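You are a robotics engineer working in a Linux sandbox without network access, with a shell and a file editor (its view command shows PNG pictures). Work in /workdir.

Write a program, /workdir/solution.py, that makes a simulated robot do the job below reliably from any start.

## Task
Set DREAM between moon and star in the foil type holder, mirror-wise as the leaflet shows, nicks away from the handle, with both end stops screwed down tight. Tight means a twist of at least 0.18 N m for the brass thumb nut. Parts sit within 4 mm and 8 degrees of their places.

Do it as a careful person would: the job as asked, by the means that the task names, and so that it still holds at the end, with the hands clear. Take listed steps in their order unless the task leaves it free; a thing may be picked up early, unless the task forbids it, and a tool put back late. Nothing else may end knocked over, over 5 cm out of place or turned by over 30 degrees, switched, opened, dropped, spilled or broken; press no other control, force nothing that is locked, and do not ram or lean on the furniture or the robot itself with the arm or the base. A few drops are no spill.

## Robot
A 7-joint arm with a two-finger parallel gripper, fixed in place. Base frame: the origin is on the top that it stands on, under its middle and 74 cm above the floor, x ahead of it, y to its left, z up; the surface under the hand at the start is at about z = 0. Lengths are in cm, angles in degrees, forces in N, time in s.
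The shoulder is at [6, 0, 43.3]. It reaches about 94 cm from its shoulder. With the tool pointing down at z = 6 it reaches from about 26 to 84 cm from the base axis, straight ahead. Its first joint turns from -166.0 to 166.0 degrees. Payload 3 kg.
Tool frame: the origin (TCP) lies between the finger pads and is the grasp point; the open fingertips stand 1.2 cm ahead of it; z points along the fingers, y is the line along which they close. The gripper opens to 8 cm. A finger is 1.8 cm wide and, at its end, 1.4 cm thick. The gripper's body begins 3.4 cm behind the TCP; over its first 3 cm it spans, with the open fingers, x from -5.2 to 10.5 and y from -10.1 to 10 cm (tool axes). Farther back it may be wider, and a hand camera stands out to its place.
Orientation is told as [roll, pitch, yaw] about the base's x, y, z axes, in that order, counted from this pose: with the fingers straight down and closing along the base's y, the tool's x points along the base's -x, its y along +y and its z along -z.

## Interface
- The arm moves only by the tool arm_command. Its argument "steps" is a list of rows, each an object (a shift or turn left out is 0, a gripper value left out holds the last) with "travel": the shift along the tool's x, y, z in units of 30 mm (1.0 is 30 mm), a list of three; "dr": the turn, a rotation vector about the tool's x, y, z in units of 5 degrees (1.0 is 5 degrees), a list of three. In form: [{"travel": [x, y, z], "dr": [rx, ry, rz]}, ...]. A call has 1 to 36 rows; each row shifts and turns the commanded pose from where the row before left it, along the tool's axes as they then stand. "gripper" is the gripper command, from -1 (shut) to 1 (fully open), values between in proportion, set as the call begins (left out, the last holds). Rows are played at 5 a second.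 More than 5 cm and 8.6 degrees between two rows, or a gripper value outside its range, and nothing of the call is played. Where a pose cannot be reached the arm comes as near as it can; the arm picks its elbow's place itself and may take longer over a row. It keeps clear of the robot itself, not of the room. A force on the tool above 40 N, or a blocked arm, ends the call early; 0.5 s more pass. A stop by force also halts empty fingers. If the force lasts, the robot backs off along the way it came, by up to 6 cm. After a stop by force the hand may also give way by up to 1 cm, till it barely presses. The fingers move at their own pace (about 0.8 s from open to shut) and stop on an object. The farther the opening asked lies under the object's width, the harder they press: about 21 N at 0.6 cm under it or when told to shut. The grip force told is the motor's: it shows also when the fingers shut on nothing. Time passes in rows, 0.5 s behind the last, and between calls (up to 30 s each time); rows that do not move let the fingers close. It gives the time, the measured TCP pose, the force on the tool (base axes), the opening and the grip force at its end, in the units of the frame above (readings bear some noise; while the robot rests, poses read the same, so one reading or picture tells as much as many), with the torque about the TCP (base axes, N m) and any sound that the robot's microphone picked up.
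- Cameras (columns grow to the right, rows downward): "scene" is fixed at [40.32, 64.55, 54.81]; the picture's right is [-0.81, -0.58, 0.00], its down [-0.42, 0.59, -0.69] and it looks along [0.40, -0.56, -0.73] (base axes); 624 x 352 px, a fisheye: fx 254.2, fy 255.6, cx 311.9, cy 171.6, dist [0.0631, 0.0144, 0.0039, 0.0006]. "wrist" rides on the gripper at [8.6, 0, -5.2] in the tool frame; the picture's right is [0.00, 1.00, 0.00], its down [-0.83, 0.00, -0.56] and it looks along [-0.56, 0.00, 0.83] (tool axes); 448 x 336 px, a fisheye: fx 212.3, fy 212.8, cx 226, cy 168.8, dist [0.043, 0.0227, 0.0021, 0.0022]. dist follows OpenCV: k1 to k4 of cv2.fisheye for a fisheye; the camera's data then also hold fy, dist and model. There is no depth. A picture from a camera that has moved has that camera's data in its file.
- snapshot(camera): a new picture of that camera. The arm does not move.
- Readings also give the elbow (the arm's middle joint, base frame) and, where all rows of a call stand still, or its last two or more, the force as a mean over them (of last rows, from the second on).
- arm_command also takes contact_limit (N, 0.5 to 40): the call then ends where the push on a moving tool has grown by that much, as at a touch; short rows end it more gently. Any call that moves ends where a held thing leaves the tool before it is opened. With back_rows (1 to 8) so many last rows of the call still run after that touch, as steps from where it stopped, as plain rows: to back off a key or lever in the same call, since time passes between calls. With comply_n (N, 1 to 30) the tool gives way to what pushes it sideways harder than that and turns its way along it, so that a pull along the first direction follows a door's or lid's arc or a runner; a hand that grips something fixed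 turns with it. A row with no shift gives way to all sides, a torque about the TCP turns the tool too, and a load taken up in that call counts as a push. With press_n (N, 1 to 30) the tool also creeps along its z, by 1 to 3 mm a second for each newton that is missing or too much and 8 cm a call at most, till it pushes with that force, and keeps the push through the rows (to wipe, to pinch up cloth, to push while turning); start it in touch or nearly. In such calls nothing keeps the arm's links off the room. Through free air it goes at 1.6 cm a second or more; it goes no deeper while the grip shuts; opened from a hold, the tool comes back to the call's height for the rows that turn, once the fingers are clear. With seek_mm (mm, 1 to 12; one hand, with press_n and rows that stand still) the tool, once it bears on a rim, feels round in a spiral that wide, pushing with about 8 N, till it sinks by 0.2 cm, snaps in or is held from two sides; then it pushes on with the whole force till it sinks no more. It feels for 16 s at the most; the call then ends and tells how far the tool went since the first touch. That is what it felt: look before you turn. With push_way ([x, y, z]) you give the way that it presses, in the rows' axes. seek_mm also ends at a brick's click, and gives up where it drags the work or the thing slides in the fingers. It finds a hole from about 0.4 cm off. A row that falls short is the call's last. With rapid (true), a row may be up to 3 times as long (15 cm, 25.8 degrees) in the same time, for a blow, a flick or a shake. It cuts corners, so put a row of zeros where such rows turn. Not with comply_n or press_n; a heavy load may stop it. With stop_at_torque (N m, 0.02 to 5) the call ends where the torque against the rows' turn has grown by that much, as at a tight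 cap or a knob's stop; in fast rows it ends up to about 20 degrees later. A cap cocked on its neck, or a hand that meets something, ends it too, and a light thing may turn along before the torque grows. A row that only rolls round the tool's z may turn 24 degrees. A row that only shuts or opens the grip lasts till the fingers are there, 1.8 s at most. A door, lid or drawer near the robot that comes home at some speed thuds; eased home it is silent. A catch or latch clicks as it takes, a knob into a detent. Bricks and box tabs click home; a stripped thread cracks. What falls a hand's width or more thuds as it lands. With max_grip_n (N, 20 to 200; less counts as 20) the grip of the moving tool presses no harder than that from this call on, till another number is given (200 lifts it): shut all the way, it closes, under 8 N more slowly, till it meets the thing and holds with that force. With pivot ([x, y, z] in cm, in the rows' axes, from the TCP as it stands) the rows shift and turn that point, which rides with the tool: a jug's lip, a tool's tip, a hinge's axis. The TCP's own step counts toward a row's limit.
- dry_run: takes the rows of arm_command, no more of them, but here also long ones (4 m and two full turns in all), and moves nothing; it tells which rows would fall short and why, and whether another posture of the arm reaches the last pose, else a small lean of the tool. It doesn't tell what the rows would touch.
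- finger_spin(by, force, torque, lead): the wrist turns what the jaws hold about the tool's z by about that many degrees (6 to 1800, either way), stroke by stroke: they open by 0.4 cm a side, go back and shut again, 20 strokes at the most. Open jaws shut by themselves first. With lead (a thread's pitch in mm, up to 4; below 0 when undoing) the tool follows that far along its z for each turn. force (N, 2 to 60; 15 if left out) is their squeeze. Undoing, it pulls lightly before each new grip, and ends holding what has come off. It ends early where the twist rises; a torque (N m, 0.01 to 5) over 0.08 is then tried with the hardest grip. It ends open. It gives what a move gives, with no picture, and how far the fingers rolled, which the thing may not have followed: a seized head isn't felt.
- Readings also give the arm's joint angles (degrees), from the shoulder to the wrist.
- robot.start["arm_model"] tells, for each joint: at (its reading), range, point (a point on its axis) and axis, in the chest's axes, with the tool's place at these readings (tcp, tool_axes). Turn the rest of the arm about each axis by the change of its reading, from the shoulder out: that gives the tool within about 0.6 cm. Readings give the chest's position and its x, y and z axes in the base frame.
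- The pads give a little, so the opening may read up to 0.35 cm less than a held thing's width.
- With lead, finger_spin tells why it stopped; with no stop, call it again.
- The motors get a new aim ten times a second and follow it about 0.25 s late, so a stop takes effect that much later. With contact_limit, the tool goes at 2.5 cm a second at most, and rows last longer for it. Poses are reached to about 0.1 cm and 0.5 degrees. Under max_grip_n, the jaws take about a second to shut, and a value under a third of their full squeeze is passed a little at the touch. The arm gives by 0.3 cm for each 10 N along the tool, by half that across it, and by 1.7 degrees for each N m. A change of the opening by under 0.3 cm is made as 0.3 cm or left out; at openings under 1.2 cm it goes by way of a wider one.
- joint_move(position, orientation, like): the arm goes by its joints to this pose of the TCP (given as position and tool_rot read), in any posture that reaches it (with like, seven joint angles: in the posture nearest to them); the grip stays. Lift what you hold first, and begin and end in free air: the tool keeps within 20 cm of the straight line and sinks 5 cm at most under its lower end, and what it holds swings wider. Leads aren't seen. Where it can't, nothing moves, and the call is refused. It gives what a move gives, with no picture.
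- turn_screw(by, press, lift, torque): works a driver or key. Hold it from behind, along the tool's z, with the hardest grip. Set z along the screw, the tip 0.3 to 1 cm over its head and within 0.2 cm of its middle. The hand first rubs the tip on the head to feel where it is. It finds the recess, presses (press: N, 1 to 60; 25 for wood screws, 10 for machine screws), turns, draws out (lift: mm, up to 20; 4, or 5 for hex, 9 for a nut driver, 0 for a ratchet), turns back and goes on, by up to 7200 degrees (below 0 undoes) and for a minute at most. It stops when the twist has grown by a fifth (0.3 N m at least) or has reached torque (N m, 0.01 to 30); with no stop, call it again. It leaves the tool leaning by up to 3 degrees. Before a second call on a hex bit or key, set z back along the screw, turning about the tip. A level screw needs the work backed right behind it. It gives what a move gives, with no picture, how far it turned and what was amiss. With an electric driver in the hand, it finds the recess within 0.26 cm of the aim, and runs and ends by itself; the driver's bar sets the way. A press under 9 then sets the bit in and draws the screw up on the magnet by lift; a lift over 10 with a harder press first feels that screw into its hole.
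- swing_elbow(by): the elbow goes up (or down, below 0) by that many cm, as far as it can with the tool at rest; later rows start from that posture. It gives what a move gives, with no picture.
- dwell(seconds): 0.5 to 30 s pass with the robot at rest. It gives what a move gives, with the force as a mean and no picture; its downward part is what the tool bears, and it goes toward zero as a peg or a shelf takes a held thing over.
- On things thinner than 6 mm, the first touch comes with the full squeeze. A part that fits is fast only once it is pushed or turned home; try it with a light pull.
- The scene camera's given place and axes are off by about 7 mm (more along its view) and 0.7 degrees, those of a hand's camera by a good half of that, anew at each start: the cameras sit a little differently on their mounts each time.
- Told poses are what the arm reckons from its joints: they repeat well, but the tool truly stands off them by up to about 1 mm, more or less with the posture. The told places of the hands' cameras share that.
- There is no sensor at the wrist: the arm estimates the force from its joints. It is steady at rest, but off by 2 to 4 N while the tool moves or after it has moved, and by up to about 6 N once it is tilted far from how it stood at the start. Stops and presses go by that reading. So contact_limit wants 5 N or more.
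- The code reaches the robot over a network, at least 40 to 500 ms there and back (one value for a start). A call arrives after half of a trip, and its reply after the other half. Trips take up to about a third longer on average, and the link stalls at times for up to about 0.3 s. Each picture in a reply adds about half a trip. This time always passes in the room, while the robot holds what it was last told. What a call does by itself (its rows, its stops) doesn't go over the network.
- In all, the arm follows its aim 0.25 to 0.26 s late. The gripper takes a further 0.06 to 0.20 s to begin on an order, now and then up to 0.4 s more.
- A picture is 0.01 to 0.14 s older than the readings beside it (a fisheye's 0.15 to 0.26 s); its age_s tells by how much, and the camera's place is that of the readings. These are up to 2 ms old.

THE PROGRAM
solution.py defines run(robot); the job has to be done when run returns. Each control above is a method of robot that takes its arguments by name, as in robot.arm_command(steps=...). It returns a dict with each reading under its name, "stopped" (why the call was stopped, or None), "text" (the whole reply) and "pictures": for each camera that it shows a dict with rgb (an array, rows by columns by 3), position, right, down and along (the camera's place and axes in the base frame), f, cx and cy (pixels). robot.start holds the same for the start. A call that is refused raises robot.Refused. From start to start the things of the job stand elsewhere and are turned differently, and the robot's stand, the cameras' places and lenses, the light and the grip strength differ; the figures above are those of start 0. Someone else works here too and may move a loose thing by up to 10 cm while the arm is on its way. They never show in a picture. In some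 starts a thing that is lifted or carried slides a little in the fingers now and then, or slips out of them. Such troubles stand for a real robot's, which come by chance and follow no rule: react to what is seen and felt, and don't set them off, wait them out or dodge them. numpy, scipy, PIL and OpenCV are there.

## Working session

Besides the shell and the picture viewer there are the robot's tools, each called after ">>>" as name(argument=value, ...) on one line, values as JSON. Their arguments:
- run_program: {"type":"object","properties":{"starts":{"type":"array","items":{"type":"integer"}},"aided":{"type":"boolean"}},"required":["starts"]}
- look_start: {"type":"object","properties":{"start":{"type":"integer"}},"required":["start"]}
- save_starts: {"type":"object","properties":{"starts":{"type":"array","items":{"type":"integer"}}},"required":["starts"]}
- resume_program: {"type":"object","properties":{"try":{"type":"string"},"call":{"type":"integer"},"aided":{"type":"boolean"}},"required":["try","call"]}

Start 0 reads:
time_s: 0.0
position: [14.91, 49.4, 30.69]
tool_rot: [0.0, 0.0, -0.1]
contact_force: [0.0, 0.0, 0.1]
torque: [0.0, 0.0, 0.0]
gripper_width: 8.01
grip_force: 0.1
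joint angles: [79.3, 2.6, 0.5, 135.6, -0.1, 41.9, 79.9]
elbow: [7.69, 9.5, 74.5]
chest position: [-0.0, 0.01, 43.31]
chest axes: [[1.0, -0.0004, 0.0], [0.0004, 1.0, 0.0], [0.0, 0.0, 1.0]]
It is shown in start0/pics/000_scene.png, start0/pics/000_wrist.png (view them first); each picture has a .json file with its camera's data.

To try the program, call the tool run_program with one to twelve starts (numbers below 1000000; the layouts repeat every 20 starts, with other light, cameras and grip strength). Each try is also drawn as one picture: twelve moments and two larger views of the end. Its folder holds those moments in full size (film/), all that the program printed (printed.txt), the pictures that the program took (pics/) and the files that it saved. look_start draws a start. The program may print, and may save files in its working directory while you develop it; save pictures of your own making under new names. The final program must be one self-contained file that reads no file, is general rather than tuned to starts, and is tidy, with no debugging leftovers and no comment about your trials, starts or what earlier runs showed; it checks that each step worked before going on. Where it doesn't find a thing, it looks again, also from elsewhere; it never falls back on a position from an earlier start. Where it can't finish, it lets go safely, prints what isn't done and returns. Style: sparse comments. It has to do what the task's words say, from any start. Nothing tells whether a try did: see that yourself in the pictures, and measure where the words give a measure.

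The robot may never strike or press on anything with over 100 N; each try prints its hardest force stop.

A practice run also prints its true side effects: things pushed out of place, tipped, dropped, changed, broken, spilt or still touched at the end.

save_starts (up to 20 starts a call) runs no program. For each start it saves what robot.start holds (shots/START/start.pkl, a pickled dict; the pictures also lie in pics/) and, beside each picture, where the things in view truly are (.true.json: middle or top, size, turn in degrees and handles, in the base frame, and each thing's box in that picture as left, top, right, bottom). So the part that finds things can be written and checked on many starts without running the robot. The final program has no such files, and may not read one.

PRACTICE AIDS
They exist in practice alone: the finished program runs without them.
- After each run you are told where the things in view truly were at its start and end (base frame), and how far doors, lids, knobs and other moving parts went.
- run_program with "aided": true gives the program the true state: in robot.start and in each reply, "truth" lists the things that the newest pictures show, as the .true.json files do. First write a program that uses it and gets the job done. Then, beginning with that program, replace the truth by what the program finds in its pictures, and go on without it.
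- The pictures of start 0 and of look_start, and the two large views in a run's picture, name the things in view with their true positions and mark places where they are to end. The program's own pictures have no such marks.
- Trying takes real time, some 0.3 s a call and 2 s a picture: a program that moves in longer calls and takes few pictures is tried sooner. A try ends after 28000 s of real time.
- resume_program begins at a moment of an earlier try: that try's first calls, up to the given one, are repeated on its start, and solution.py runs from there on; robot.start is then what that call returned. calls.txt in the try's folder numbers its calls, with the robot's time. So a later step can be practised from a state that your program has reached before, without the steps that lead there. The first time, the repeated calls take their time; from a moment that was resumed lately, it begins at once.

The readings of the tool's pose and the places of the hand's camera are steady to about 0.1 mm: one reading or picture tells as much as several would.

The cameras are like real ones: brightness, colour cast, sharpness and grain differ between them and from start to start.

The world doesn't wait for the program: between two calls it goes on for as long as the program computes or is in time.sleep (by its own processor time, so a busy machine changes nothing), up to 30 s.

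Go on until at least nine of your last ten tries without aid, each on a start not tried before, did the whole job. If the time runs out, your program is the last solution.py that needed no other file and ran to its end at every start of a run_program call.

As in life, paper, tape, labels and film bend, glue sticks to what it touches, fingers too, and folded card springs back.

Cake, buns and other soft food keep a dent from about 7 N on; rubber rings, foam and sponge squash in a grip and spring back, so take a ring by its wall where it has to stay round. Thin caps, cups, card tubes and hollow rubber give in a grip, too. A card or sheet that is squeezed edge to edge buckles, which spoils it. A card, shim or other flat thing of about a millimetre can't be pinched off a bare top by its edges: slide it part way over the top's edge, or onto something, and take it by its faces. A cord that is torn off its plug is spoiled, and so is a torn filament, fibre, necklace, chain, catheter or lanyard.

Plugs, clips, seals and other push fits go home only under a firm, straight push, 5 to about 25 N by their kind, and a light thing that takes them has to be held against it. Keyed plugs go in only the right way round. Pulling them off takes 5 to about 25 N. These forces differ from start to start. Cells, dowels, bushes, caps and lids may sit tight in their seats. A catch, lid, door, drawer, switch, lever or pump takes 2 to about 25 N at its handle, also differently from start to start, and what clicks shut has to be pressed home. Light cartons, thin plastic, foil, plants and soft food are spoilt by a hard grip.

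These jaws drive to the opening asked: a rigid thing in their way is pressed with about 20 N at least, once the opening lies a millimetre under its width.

```bash
cd /workdir && ls -laR . | head -50 && cat start0/pics/*.json; nproc; free -g; python3 -c "import cv2, numpy, scipy; print(cv2.__version__, numpy.__version__, scipy.__version__)"
```

```text
.:
total 16
drwxr-xr-x  4 agent agent 4096 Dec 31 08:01 .
drwxr-xr-x 22 root  root  4096 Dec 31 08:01 ..
drwxr-xr-x  2 agent agent 4096 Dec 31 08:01 pics
drwxr-xr-x  3 agent agent 4096 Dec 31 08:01 start0

./pics:
total 8
drwxr-xr-x 2 agent agent 4096 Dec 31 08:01 .
drwxr-xr-x 4 agent agent 4096 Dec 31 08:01 ..

./start0:
total 12
drwxr-xr-x 3 agent agent 4096 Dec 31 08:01 .
drwxr-xr-x 4 agent agent 4096 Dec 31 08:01 ..
drwxr-xr-x 2 agent agent 4096 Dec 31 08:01 pics

./start0/pics:
total 612
drwxr-xr-x 2 agent agent   4096 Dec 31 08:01 .
drwxr-xr-x 3 agent agent   4096 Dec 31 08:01 ..
-rw-r--r-- 1 agent agent    271 Jan  1  1970 000_scene.json
-rw-r--r-- 1 agent agent 361195 Jan  1  1970 000_scene.png
-rw-r--r-- 1 agent agent    263 Jan  1  1970 000_wrist.json
-rw-r--r-- 1 agent agent 244439 Jan  1  1970 000_wrist.png
{"position": [40.32, 64.55, 54.81], "right": [-0.8135, -0.5816, 0.0], "down": [-0.4224, 0.5908, -0.6874], "along": [0.3998, -0.5592, -0.7263], "f": 254.2, "cx": 311.9, "cy": 171.6, "fy": 255.6, "dist": [0.0631, 0.0144, 0.0039, 0.0006], "model": "fisheye", "age_s": 0.173}{"position": [6.2, 49.45, 35.88], "right": [0.0021, 1.0, 0.0004], "down": [0.827, -0.0019, 0.5621], "along": [0.5621, -0.0008, -0.827], "f": 212.3, "cx": 226.0, "cy": 168.8, "fy": 212.8, "dist": [0.043, 0.0227, 0.0021, 0.0022], "model": "fisheye", "age_s": 0.232}2
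               total        used        free      shared  buff/cache   available
Mem:               3           0           3           0           0           3
Swap:              0           0           0
4.12.0 2.3.5 1.16.1
```

View /workdir/start0/pics/000_scene.png

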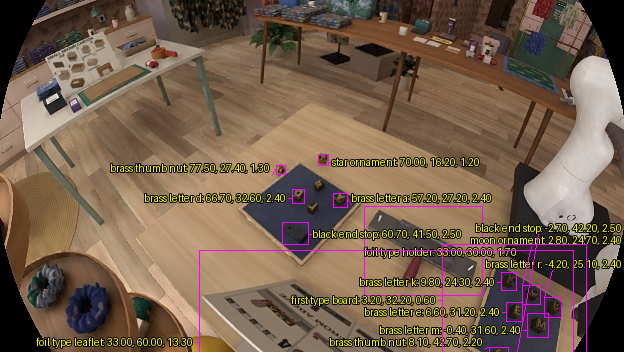

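View /workdir/start0/pics/000_wrist.png

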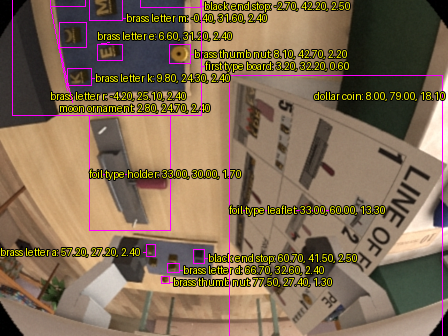

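>>> save_starts(starts=[0,1,2,3,4,5,6,7,8,9,10,11,12,13,14,15,16,17,18,19])

```text
shots/0: start.pkl, pics/000_scene.true.json, pics/000_wrist.true.json
shots/1: start.pkl, pics/000_scene.true.json, pics/000_wrist.true.json
shots/2: start.pkl, pics/000_scene.true.json, pics/000_wrist.true.json
shots/3: start.pkl, pics/000_scene.true.json, pics/000_wrist.true.json
shots/4: start.pkl, pics/000_scene.true.json, pics/000_wrist.true.json
shots/5: start.pkl, pics/000_scene.true.json, pics/000_wrist.true.json
shots/6: start.pkl, pics/000_scene.true.json, pics/000_wrist.true.json
shots/7: start.pkl, pics/000_scene.true.json, pics/000_wrist.true.json
shots/8: start.pkl, pics/000_scene.true.json, pics/000_wrist.true.json
shots/9: start.pkl, pics/000_scene.true.json, pics/000_wrist.true.json
shots/10: start.pkl, pics/000_scene.true.json, pics/000_wrist.true.json
shots/11: start.pkl, pics/000_scene.true.json, pics/000_wrist.true.json
shots/12: start.pkl, pics/000_scene.true.json, pics/000_wrist.true.json
shots/13: start.pkl, pics/000_scene.true.json, pics/000_wrist.true.json
shots/14: start.pkl, pics/000_scene.true.json, pics/000_wrist.true.json
shots/15: start.pkl, pics/000_scene.true.json, pics/000_wrist.true.json
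shots/16: start.pkl, pics/000_scene.true.json, pics/000_wrist.true.json
shots/17: start.pkl, pics/000_scene.true.json, pics/000_wrist.true.json
shots/18: start.pkl, pics/000_scene.true.json, pics/000_wrist.true.json
shots/19: start.pkl, pics/000_scene.true.json, pics/000_wrist.true.json
```

>>> look_start(start=1)

```text
time_s: 0.0
position: [15.25, 41.29, 27.63]
tool_rot: [0.0, 0.0, 0.0]
contact_force: [0.3, -0.2, 0.1]
torque: [0.03, 0.03, 0.02]
gripper_width: 8.0
grip_force: 0.0
joint angles: [74.2, -5.5, 3.3, 151.4, 0.6, 34.1, 76.9]
elbow: [7.0, 5.11, 75.48]
chest position: [-0.01, 0.02, 43.31]
chest axes: [[1.0, -0.0004, 0.0], [0.0004, 1.0, 0.0], [0.0, 0.0, 1.0]]
pictures: runs/002_start1/pics/000_scene.png, runs/002_start1/pics/000_wrist.png
```

```bash
cd /workdir && ls shots/0 shots/0/pics; cat shots/0/pics/000_scene.true.json; echo; cat shots/0/pics/000_wrist.true.json; python3 -c "
import pickle
d=pickle.load(open('shots/0/start.pkl','rb'))
for k,v in d.items():
    if k=='pictures':
        for c,p in v.items():
            print(c,{a:(b if a!='rgb' else b.shape) for a,b in p.items()})
    else: print(k,v)
"; pip list 2>/dev/null
```

```text
shots/0:
pics
start.pkl

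shots/0/pics:
000_scene.json
000_scene.png
000_scene.true.json
000_wrist.json
000_wrist.png
000_wrist.true.json
{"time_s": 0.0, "things": [{"name": "foil type holder", "centre": [33.0, 30.0, 1.7], "size": [28.9, 14.2, 3.4], "yaw": 0.0, "tilt": 0, "foot_top_z": [0.0, 3.4], "box": [364, 206, 482, 295]}, {"name": "star ornament", "centre": [70.0, 16.2, 1.2], "size": [2.4, 2.5, 2.3], "yaw": -69.0, "tilt": 0, "foot_top_z": [0.0, 2.3], "box": [318, 154, 328, 165]}, {"name": "brass letter m", "centre": [-0.4, 31.6, 2.4], "size": [2.6, 2.5, 2.3], "yaw": -180.0, "tilt": 0, "foot_top_z": [1.2, 3.5], "box": [527, 313, 548, 337]}, {"name": "brass letter a", "centre": [57.2, 27.2, 2.4], "size": [2.3, 2.5, 2.3], "yaw": -11.0, "tilt": 0, "foot_top_z": [1.2, 3.5], "box": [333, 193, 347, 207]}, {"name": "brass letter e", "centre": [6.6, 31.2, 2.4], "size": [1.8, 2.5, 2.3], "yaw": 3.0, "tilt": 0, "foot_top_z": [1.2, 3.5], "box": [506, 302, 522, 321]}, {"name": "brass letter r", "centre": [-4.2, 25.1, 2.4], "size": [2.0, 2.5, 2.3], "yaw": -9.0, "tilt": 0, "foot_top_z": [1.2, 3.5], "box": [544, 297, 561, 317]}, {"name": "brass letter d", "centre": [66.7, 32.6, 2.4], "size": [2.2, 2.5, 2.3], "yaw": -170.0, "tilt": 0, "foot_top_z": [1.2, 3.5], "box": [292, 189, 304, 203]}, {"name": "moon ornament", "centre": [2.8, 24.7, 2.4], "size": [1.9, 2.5, 2.3], "yaw": 84.0, "tilt": 0, "foot_top_z": [1.2, 3.5], "box": [522, 285, 540, 304]}, {"name": "black end stop", "centre": [-2.7, 42.2, 2.5], "size": [6.4, 2.5, 2.6], "yaw": 45.0, "tilt": 0, "foot_top_z": [1.2, 3.8], "box": [516, 357, 560, 391]}, {"name": "black end stop", "centre": [60.7, 41.5, 2.5], "size": [6.4, 2.5, 2.6], "yaw": -5.0, "tilt": 0, "foot_top_z": [1.2, 3.8], "box": [282, 222, 308, 244]}, {"name": "brass thumb nut", "centre": [8.1, 42.7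, 2.2], "size": [2.6, 2.6, 2.0], "yaw": 110.0, "tilt": 0, "foot_top_z": [1.2, 3.2], "box": [489, 347, 508, 365]}, {"name": "brass thumb nut", "centre": [77.5, 27.4, 1.3], "size": [2.6, 2.6, 2.0], "yaw": 82.0, "tilt": 90, "foot_top_z": [-0.6, 3.1], "box": [276, 165, 285, 174]}, {"name": "foil type leaflet", "centre": [33.0, 60.0, 13.3], "size": [42.0, 19.3, 26.5], "yaw": 0.0, "tilt": 0, "foot_top_z": [0.0, 26.5], "box": [199, 250, 573, 490]}, {"name": "dollar coin", "centre": [8.0, 79.0, 18.1], "size": [2.6, 2.6, 0.2], "yaw": -90.0, "tilt": 0, "foot_top_z": [18.0, 18.2]}, {"name": "first type board", "centre": [3.2, 32.2, 0.6], "size": [23.0, 24.0, 1.2], "yaw": -3.0, "tilt": 0, "foot_top_z": [0.0, 1.2], "box": [442, 244, 586, 428]}, {"name": "brass letter k", "centre": [9.8, 24.3, 2.4], "size": [2.0, 2.5, 2.3], "yaw": -3.0, "tilt": 0, "foot_top_z": [1.2, 3.5], "box": [501, 272, 516, 290]}]}
{"time_s": 0.0, "things": [{"name": "foil type holder", "centre": [33.0, 30.0, 1.7], "size": [28.9, 14.2, 3.4], "yaw": 0.0, "tilt": 0, "foot_top_z": [0.0, 3.4], "box": [89, 115, 170, 230]}, {"name": "star ornament", "centre": [70.0, 16.2, 1.2], "size": [2.4, 2.5, 2.3], "yaw": -69.0, "tilt": 0, "foot_top_z": [0.0, 2.3]}, {"name": "brass letter m", "centre": [-0.4, 31.6, 2.4], "size": [2.6, 2.5, 2.3], "yaw": -180.0, "tilt": 0, "foot_top_z": [1.2, 3.5], "box": [89, -7, 122, 20]}, {"name": "brass letter a", "centre": [57.2, 27.2, 2.4], "size": [2.3, 2.5, 2.3], "yaw": -11.0, "tilt": 0, "foot_top_z": [1.2, 3.5], "box": [146, 244, 155, 256]}, {"name": "brass letter e", "centre": [6.6, 31.2, 2.4], "size": [1.8, 2.5, 2.3], "yaw": 3.0, "tilt": 0, "foot_top_z": [1.2, 3.5], "box": [97, 44, 122, 60]}, {"name": "brass letter r", "centre": [-4.2, 25.1, 2.4], "size": [2.0, 2.5, 2.3], "yaw": -9.0, "tilt":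 0, "foot_top_z": [1.2, 3.5], "box": [50, -24, 85, 6]}, {"name": "brass letter d", "centre": [66.7, 32.6, 2.4], "size": [2.2, 2.5, 2.3], "yaw": -170.0, "tilt": 0, "foot_top_z": [1.2, 3.5], "box": [167, 263, 179, 272]}, {"name": "moon ornament", "centre": [2.8, 24.7, 2.4], "size": [1.9, 2.5, 2.3], "yaw": 84.0, "tilt": 0, "foot_top_z": [1.2, 3.5], "box": [59, 22, 86, 47]}, {"name": "black end stop", "centre": [-2.7, 42.2, 2.5], "size": [6.4, 2.5, 2.6], "yaw": 45.0, "tilt": 0, "foot_top_z": [1.2, 3.8], "box": [140, -48, 200, 7]}, {"name": "black end stop", "centre": [60.7, 41.5, 2.5], "size": [6.4, 2.5, 2.6], "yaw": -5.0, "tilt": 0, "foot_top_z": [1.2, 3.8], "box": [193, 249, 204, 263]}, {"name": "brass thumb nut", "centre": [8.1, 42.7, 2.2], "size": [2.6, 2.6, 2.0], "yaw": 110.0, "tilt": 0, "foot_top_z": [1.2, 3.2], "box": [169, 44, 190, 63]}, {"name": "brass thumb nut", "centre": [77.5, 27.4, 1.3], "size": [2.6, 2.6, 2.0], "yaw": 82.0, "tilt": 90, "foot_top_z": [-0.6, 3.1], "box": [161, 276, 169, 283]}, {"name": "foil type leaflet", "centre": [33.0, 60.0, 13.3], "size": [42.0, 19.3, 26.5], "yaw": 0.0, "tilt": 0, "foot_top_z": [0.0, 26.5], "box": [229, 75, 442, 341]}, {"name": "dollar coin", "centre": [8.0, 79.0, 18.1], "size": [2.6, 2.6, 0.2], "yaw": -90.0, "tilt": 0, "foot_top_z": [18.0, 18.2], "box": [463, 83, 484, 112]}, {"name": "first type board", "centre": [3.2, 32.2, 0.6], "size": [23.0, 24.0, 1.2], "yaw": -3.0, "tilt": 0, "foot_top_z": [0.0, 1.2], "box": [12, -61, 201, 115]}, {"name": "brass letter k", "centre": [9.8, 24.3, 2.4], "size": [2.0, 2.5, 2.3], "yaw": -3.0, "tilt": 0, "foot_top_z": [1.2, 3.5], "box": [67, 68, 91, 85]}]}stopped None
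text time_s: 0.0
position: [14.91, 49.4, 30.69]
tool_rot: [0.0, 0.0, -0.1]
contact_force: [0.0, 0.0, 0.1]
torque: [0.0, 0.0, 0.0]
gripper_width: 8.01
grip_force: 0.1
joint angles: [79.3, 2.6, 0.5, 135.6, -0.1, 41.9, 79.9]
elbow: [7.69, 9.5, 74.5]
chest position: [-0.0, 0.01, 43.31]
chest axes: [[1.0, -0.0004, 0.0], [0.0004, 1.0, 0.0], [0.0, 0.0, 1.0]]
time_s 0.0
position [14.91, 49.4, 30.69]
tool_rot [0.0, 0.0, -0.1]
contact_force [0.0, 0.0, 0.1]
torque [0.0, 0.0, 0.0]
gripper_width 8.01
grip_force 0.1
joint angles [79.3, 2.6, 0.5, 135.6, -0.1, 41.9, 79.9]
elbow [7.69, 9.5, 74.5]
chest position [-0.0, 0.01, 43.31]
chest axes [[1.0, -0.0004, 0.0], [0.0004, 1.0, 0.0], [0.0, 0.0, 1.0]]
scene {'position': array([40.32, 64.55, 54.81]), 'right': array([-0.8135, -0.5816,  0.    ]), 'down': array([-0.4224,  0.5908, -0.6874]), 'along': array([ 0.3998, -0.5592, -0.7263]), 'f': 254.2, 'cx': 311.9, 'cy': 171.6, 'fy': 255.6, 'dist': array([0.0631, 0.0144, 0.0039, 0.0006]), 'model': 'fisheye', 'age_s': 0.173, 'rgb': (352, 624, 3)}
wrist {'position': array([ 6.2 , 49.45, 35.88]), 'right': array([2.1e-03, 1.0e+00, 4.0e-04]), 'down': array([ 0.827 , -0.0019,  0.5621]), 'along': array([ 5.621e-01, -8.000e-04, -8.270e-01]), 'f': 212.3, 'cx': 226.0, 'cy': 168.8, 'fy': 212.8, 'dist': array([0.043 , 0.0227, 0.0021, 0.0022]), 'model': 'fisheye', 'age_s': 0.232, 'rgb': (336, 448, 3)}
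arm_model {'at': [79.31, 2.57, 0.5, 135.57, -0.07, 41.88, 79.9], 'range': [[-164.0, 164.0], [-99.0, 99.0], [-164.0, 164.0], [6.0, 174.0], [-164.0, 164.0], [-33.0, 179.0], [-209.0, 119.0]], 'point': [[6.0, 0.0, 0.0], [6.0, 0.0, 0.0], [6.26, 1.39, 31.57], [7.72, 9.51, 31.2], [13.33, 40.77, 8.11], [13.33, 40.77, 8.11], [14.89, 49.43, -2.6]], 'axis': [[0.0, 0.0, 1.0], [-0.9826, 0.1855, 0.0], [0.0083, 0.0441, 0.999], [-0.9842, 0.1769, 0.0004], [0.1178, 0.6568, -0.7448], [-0.9844, 0.176, -0.0004], [0.0003, -0.0005, -1.0]], 'slides': [False, False, False, False, False, False, False], 'tcp': [14.89, 49.43, -12.6], 'tool_axes': [[-1.0, 0.0007, -0.0003], [0.0007, 1.0, -0.0005], [0.0003, -0.0005, -1.0]]}
```

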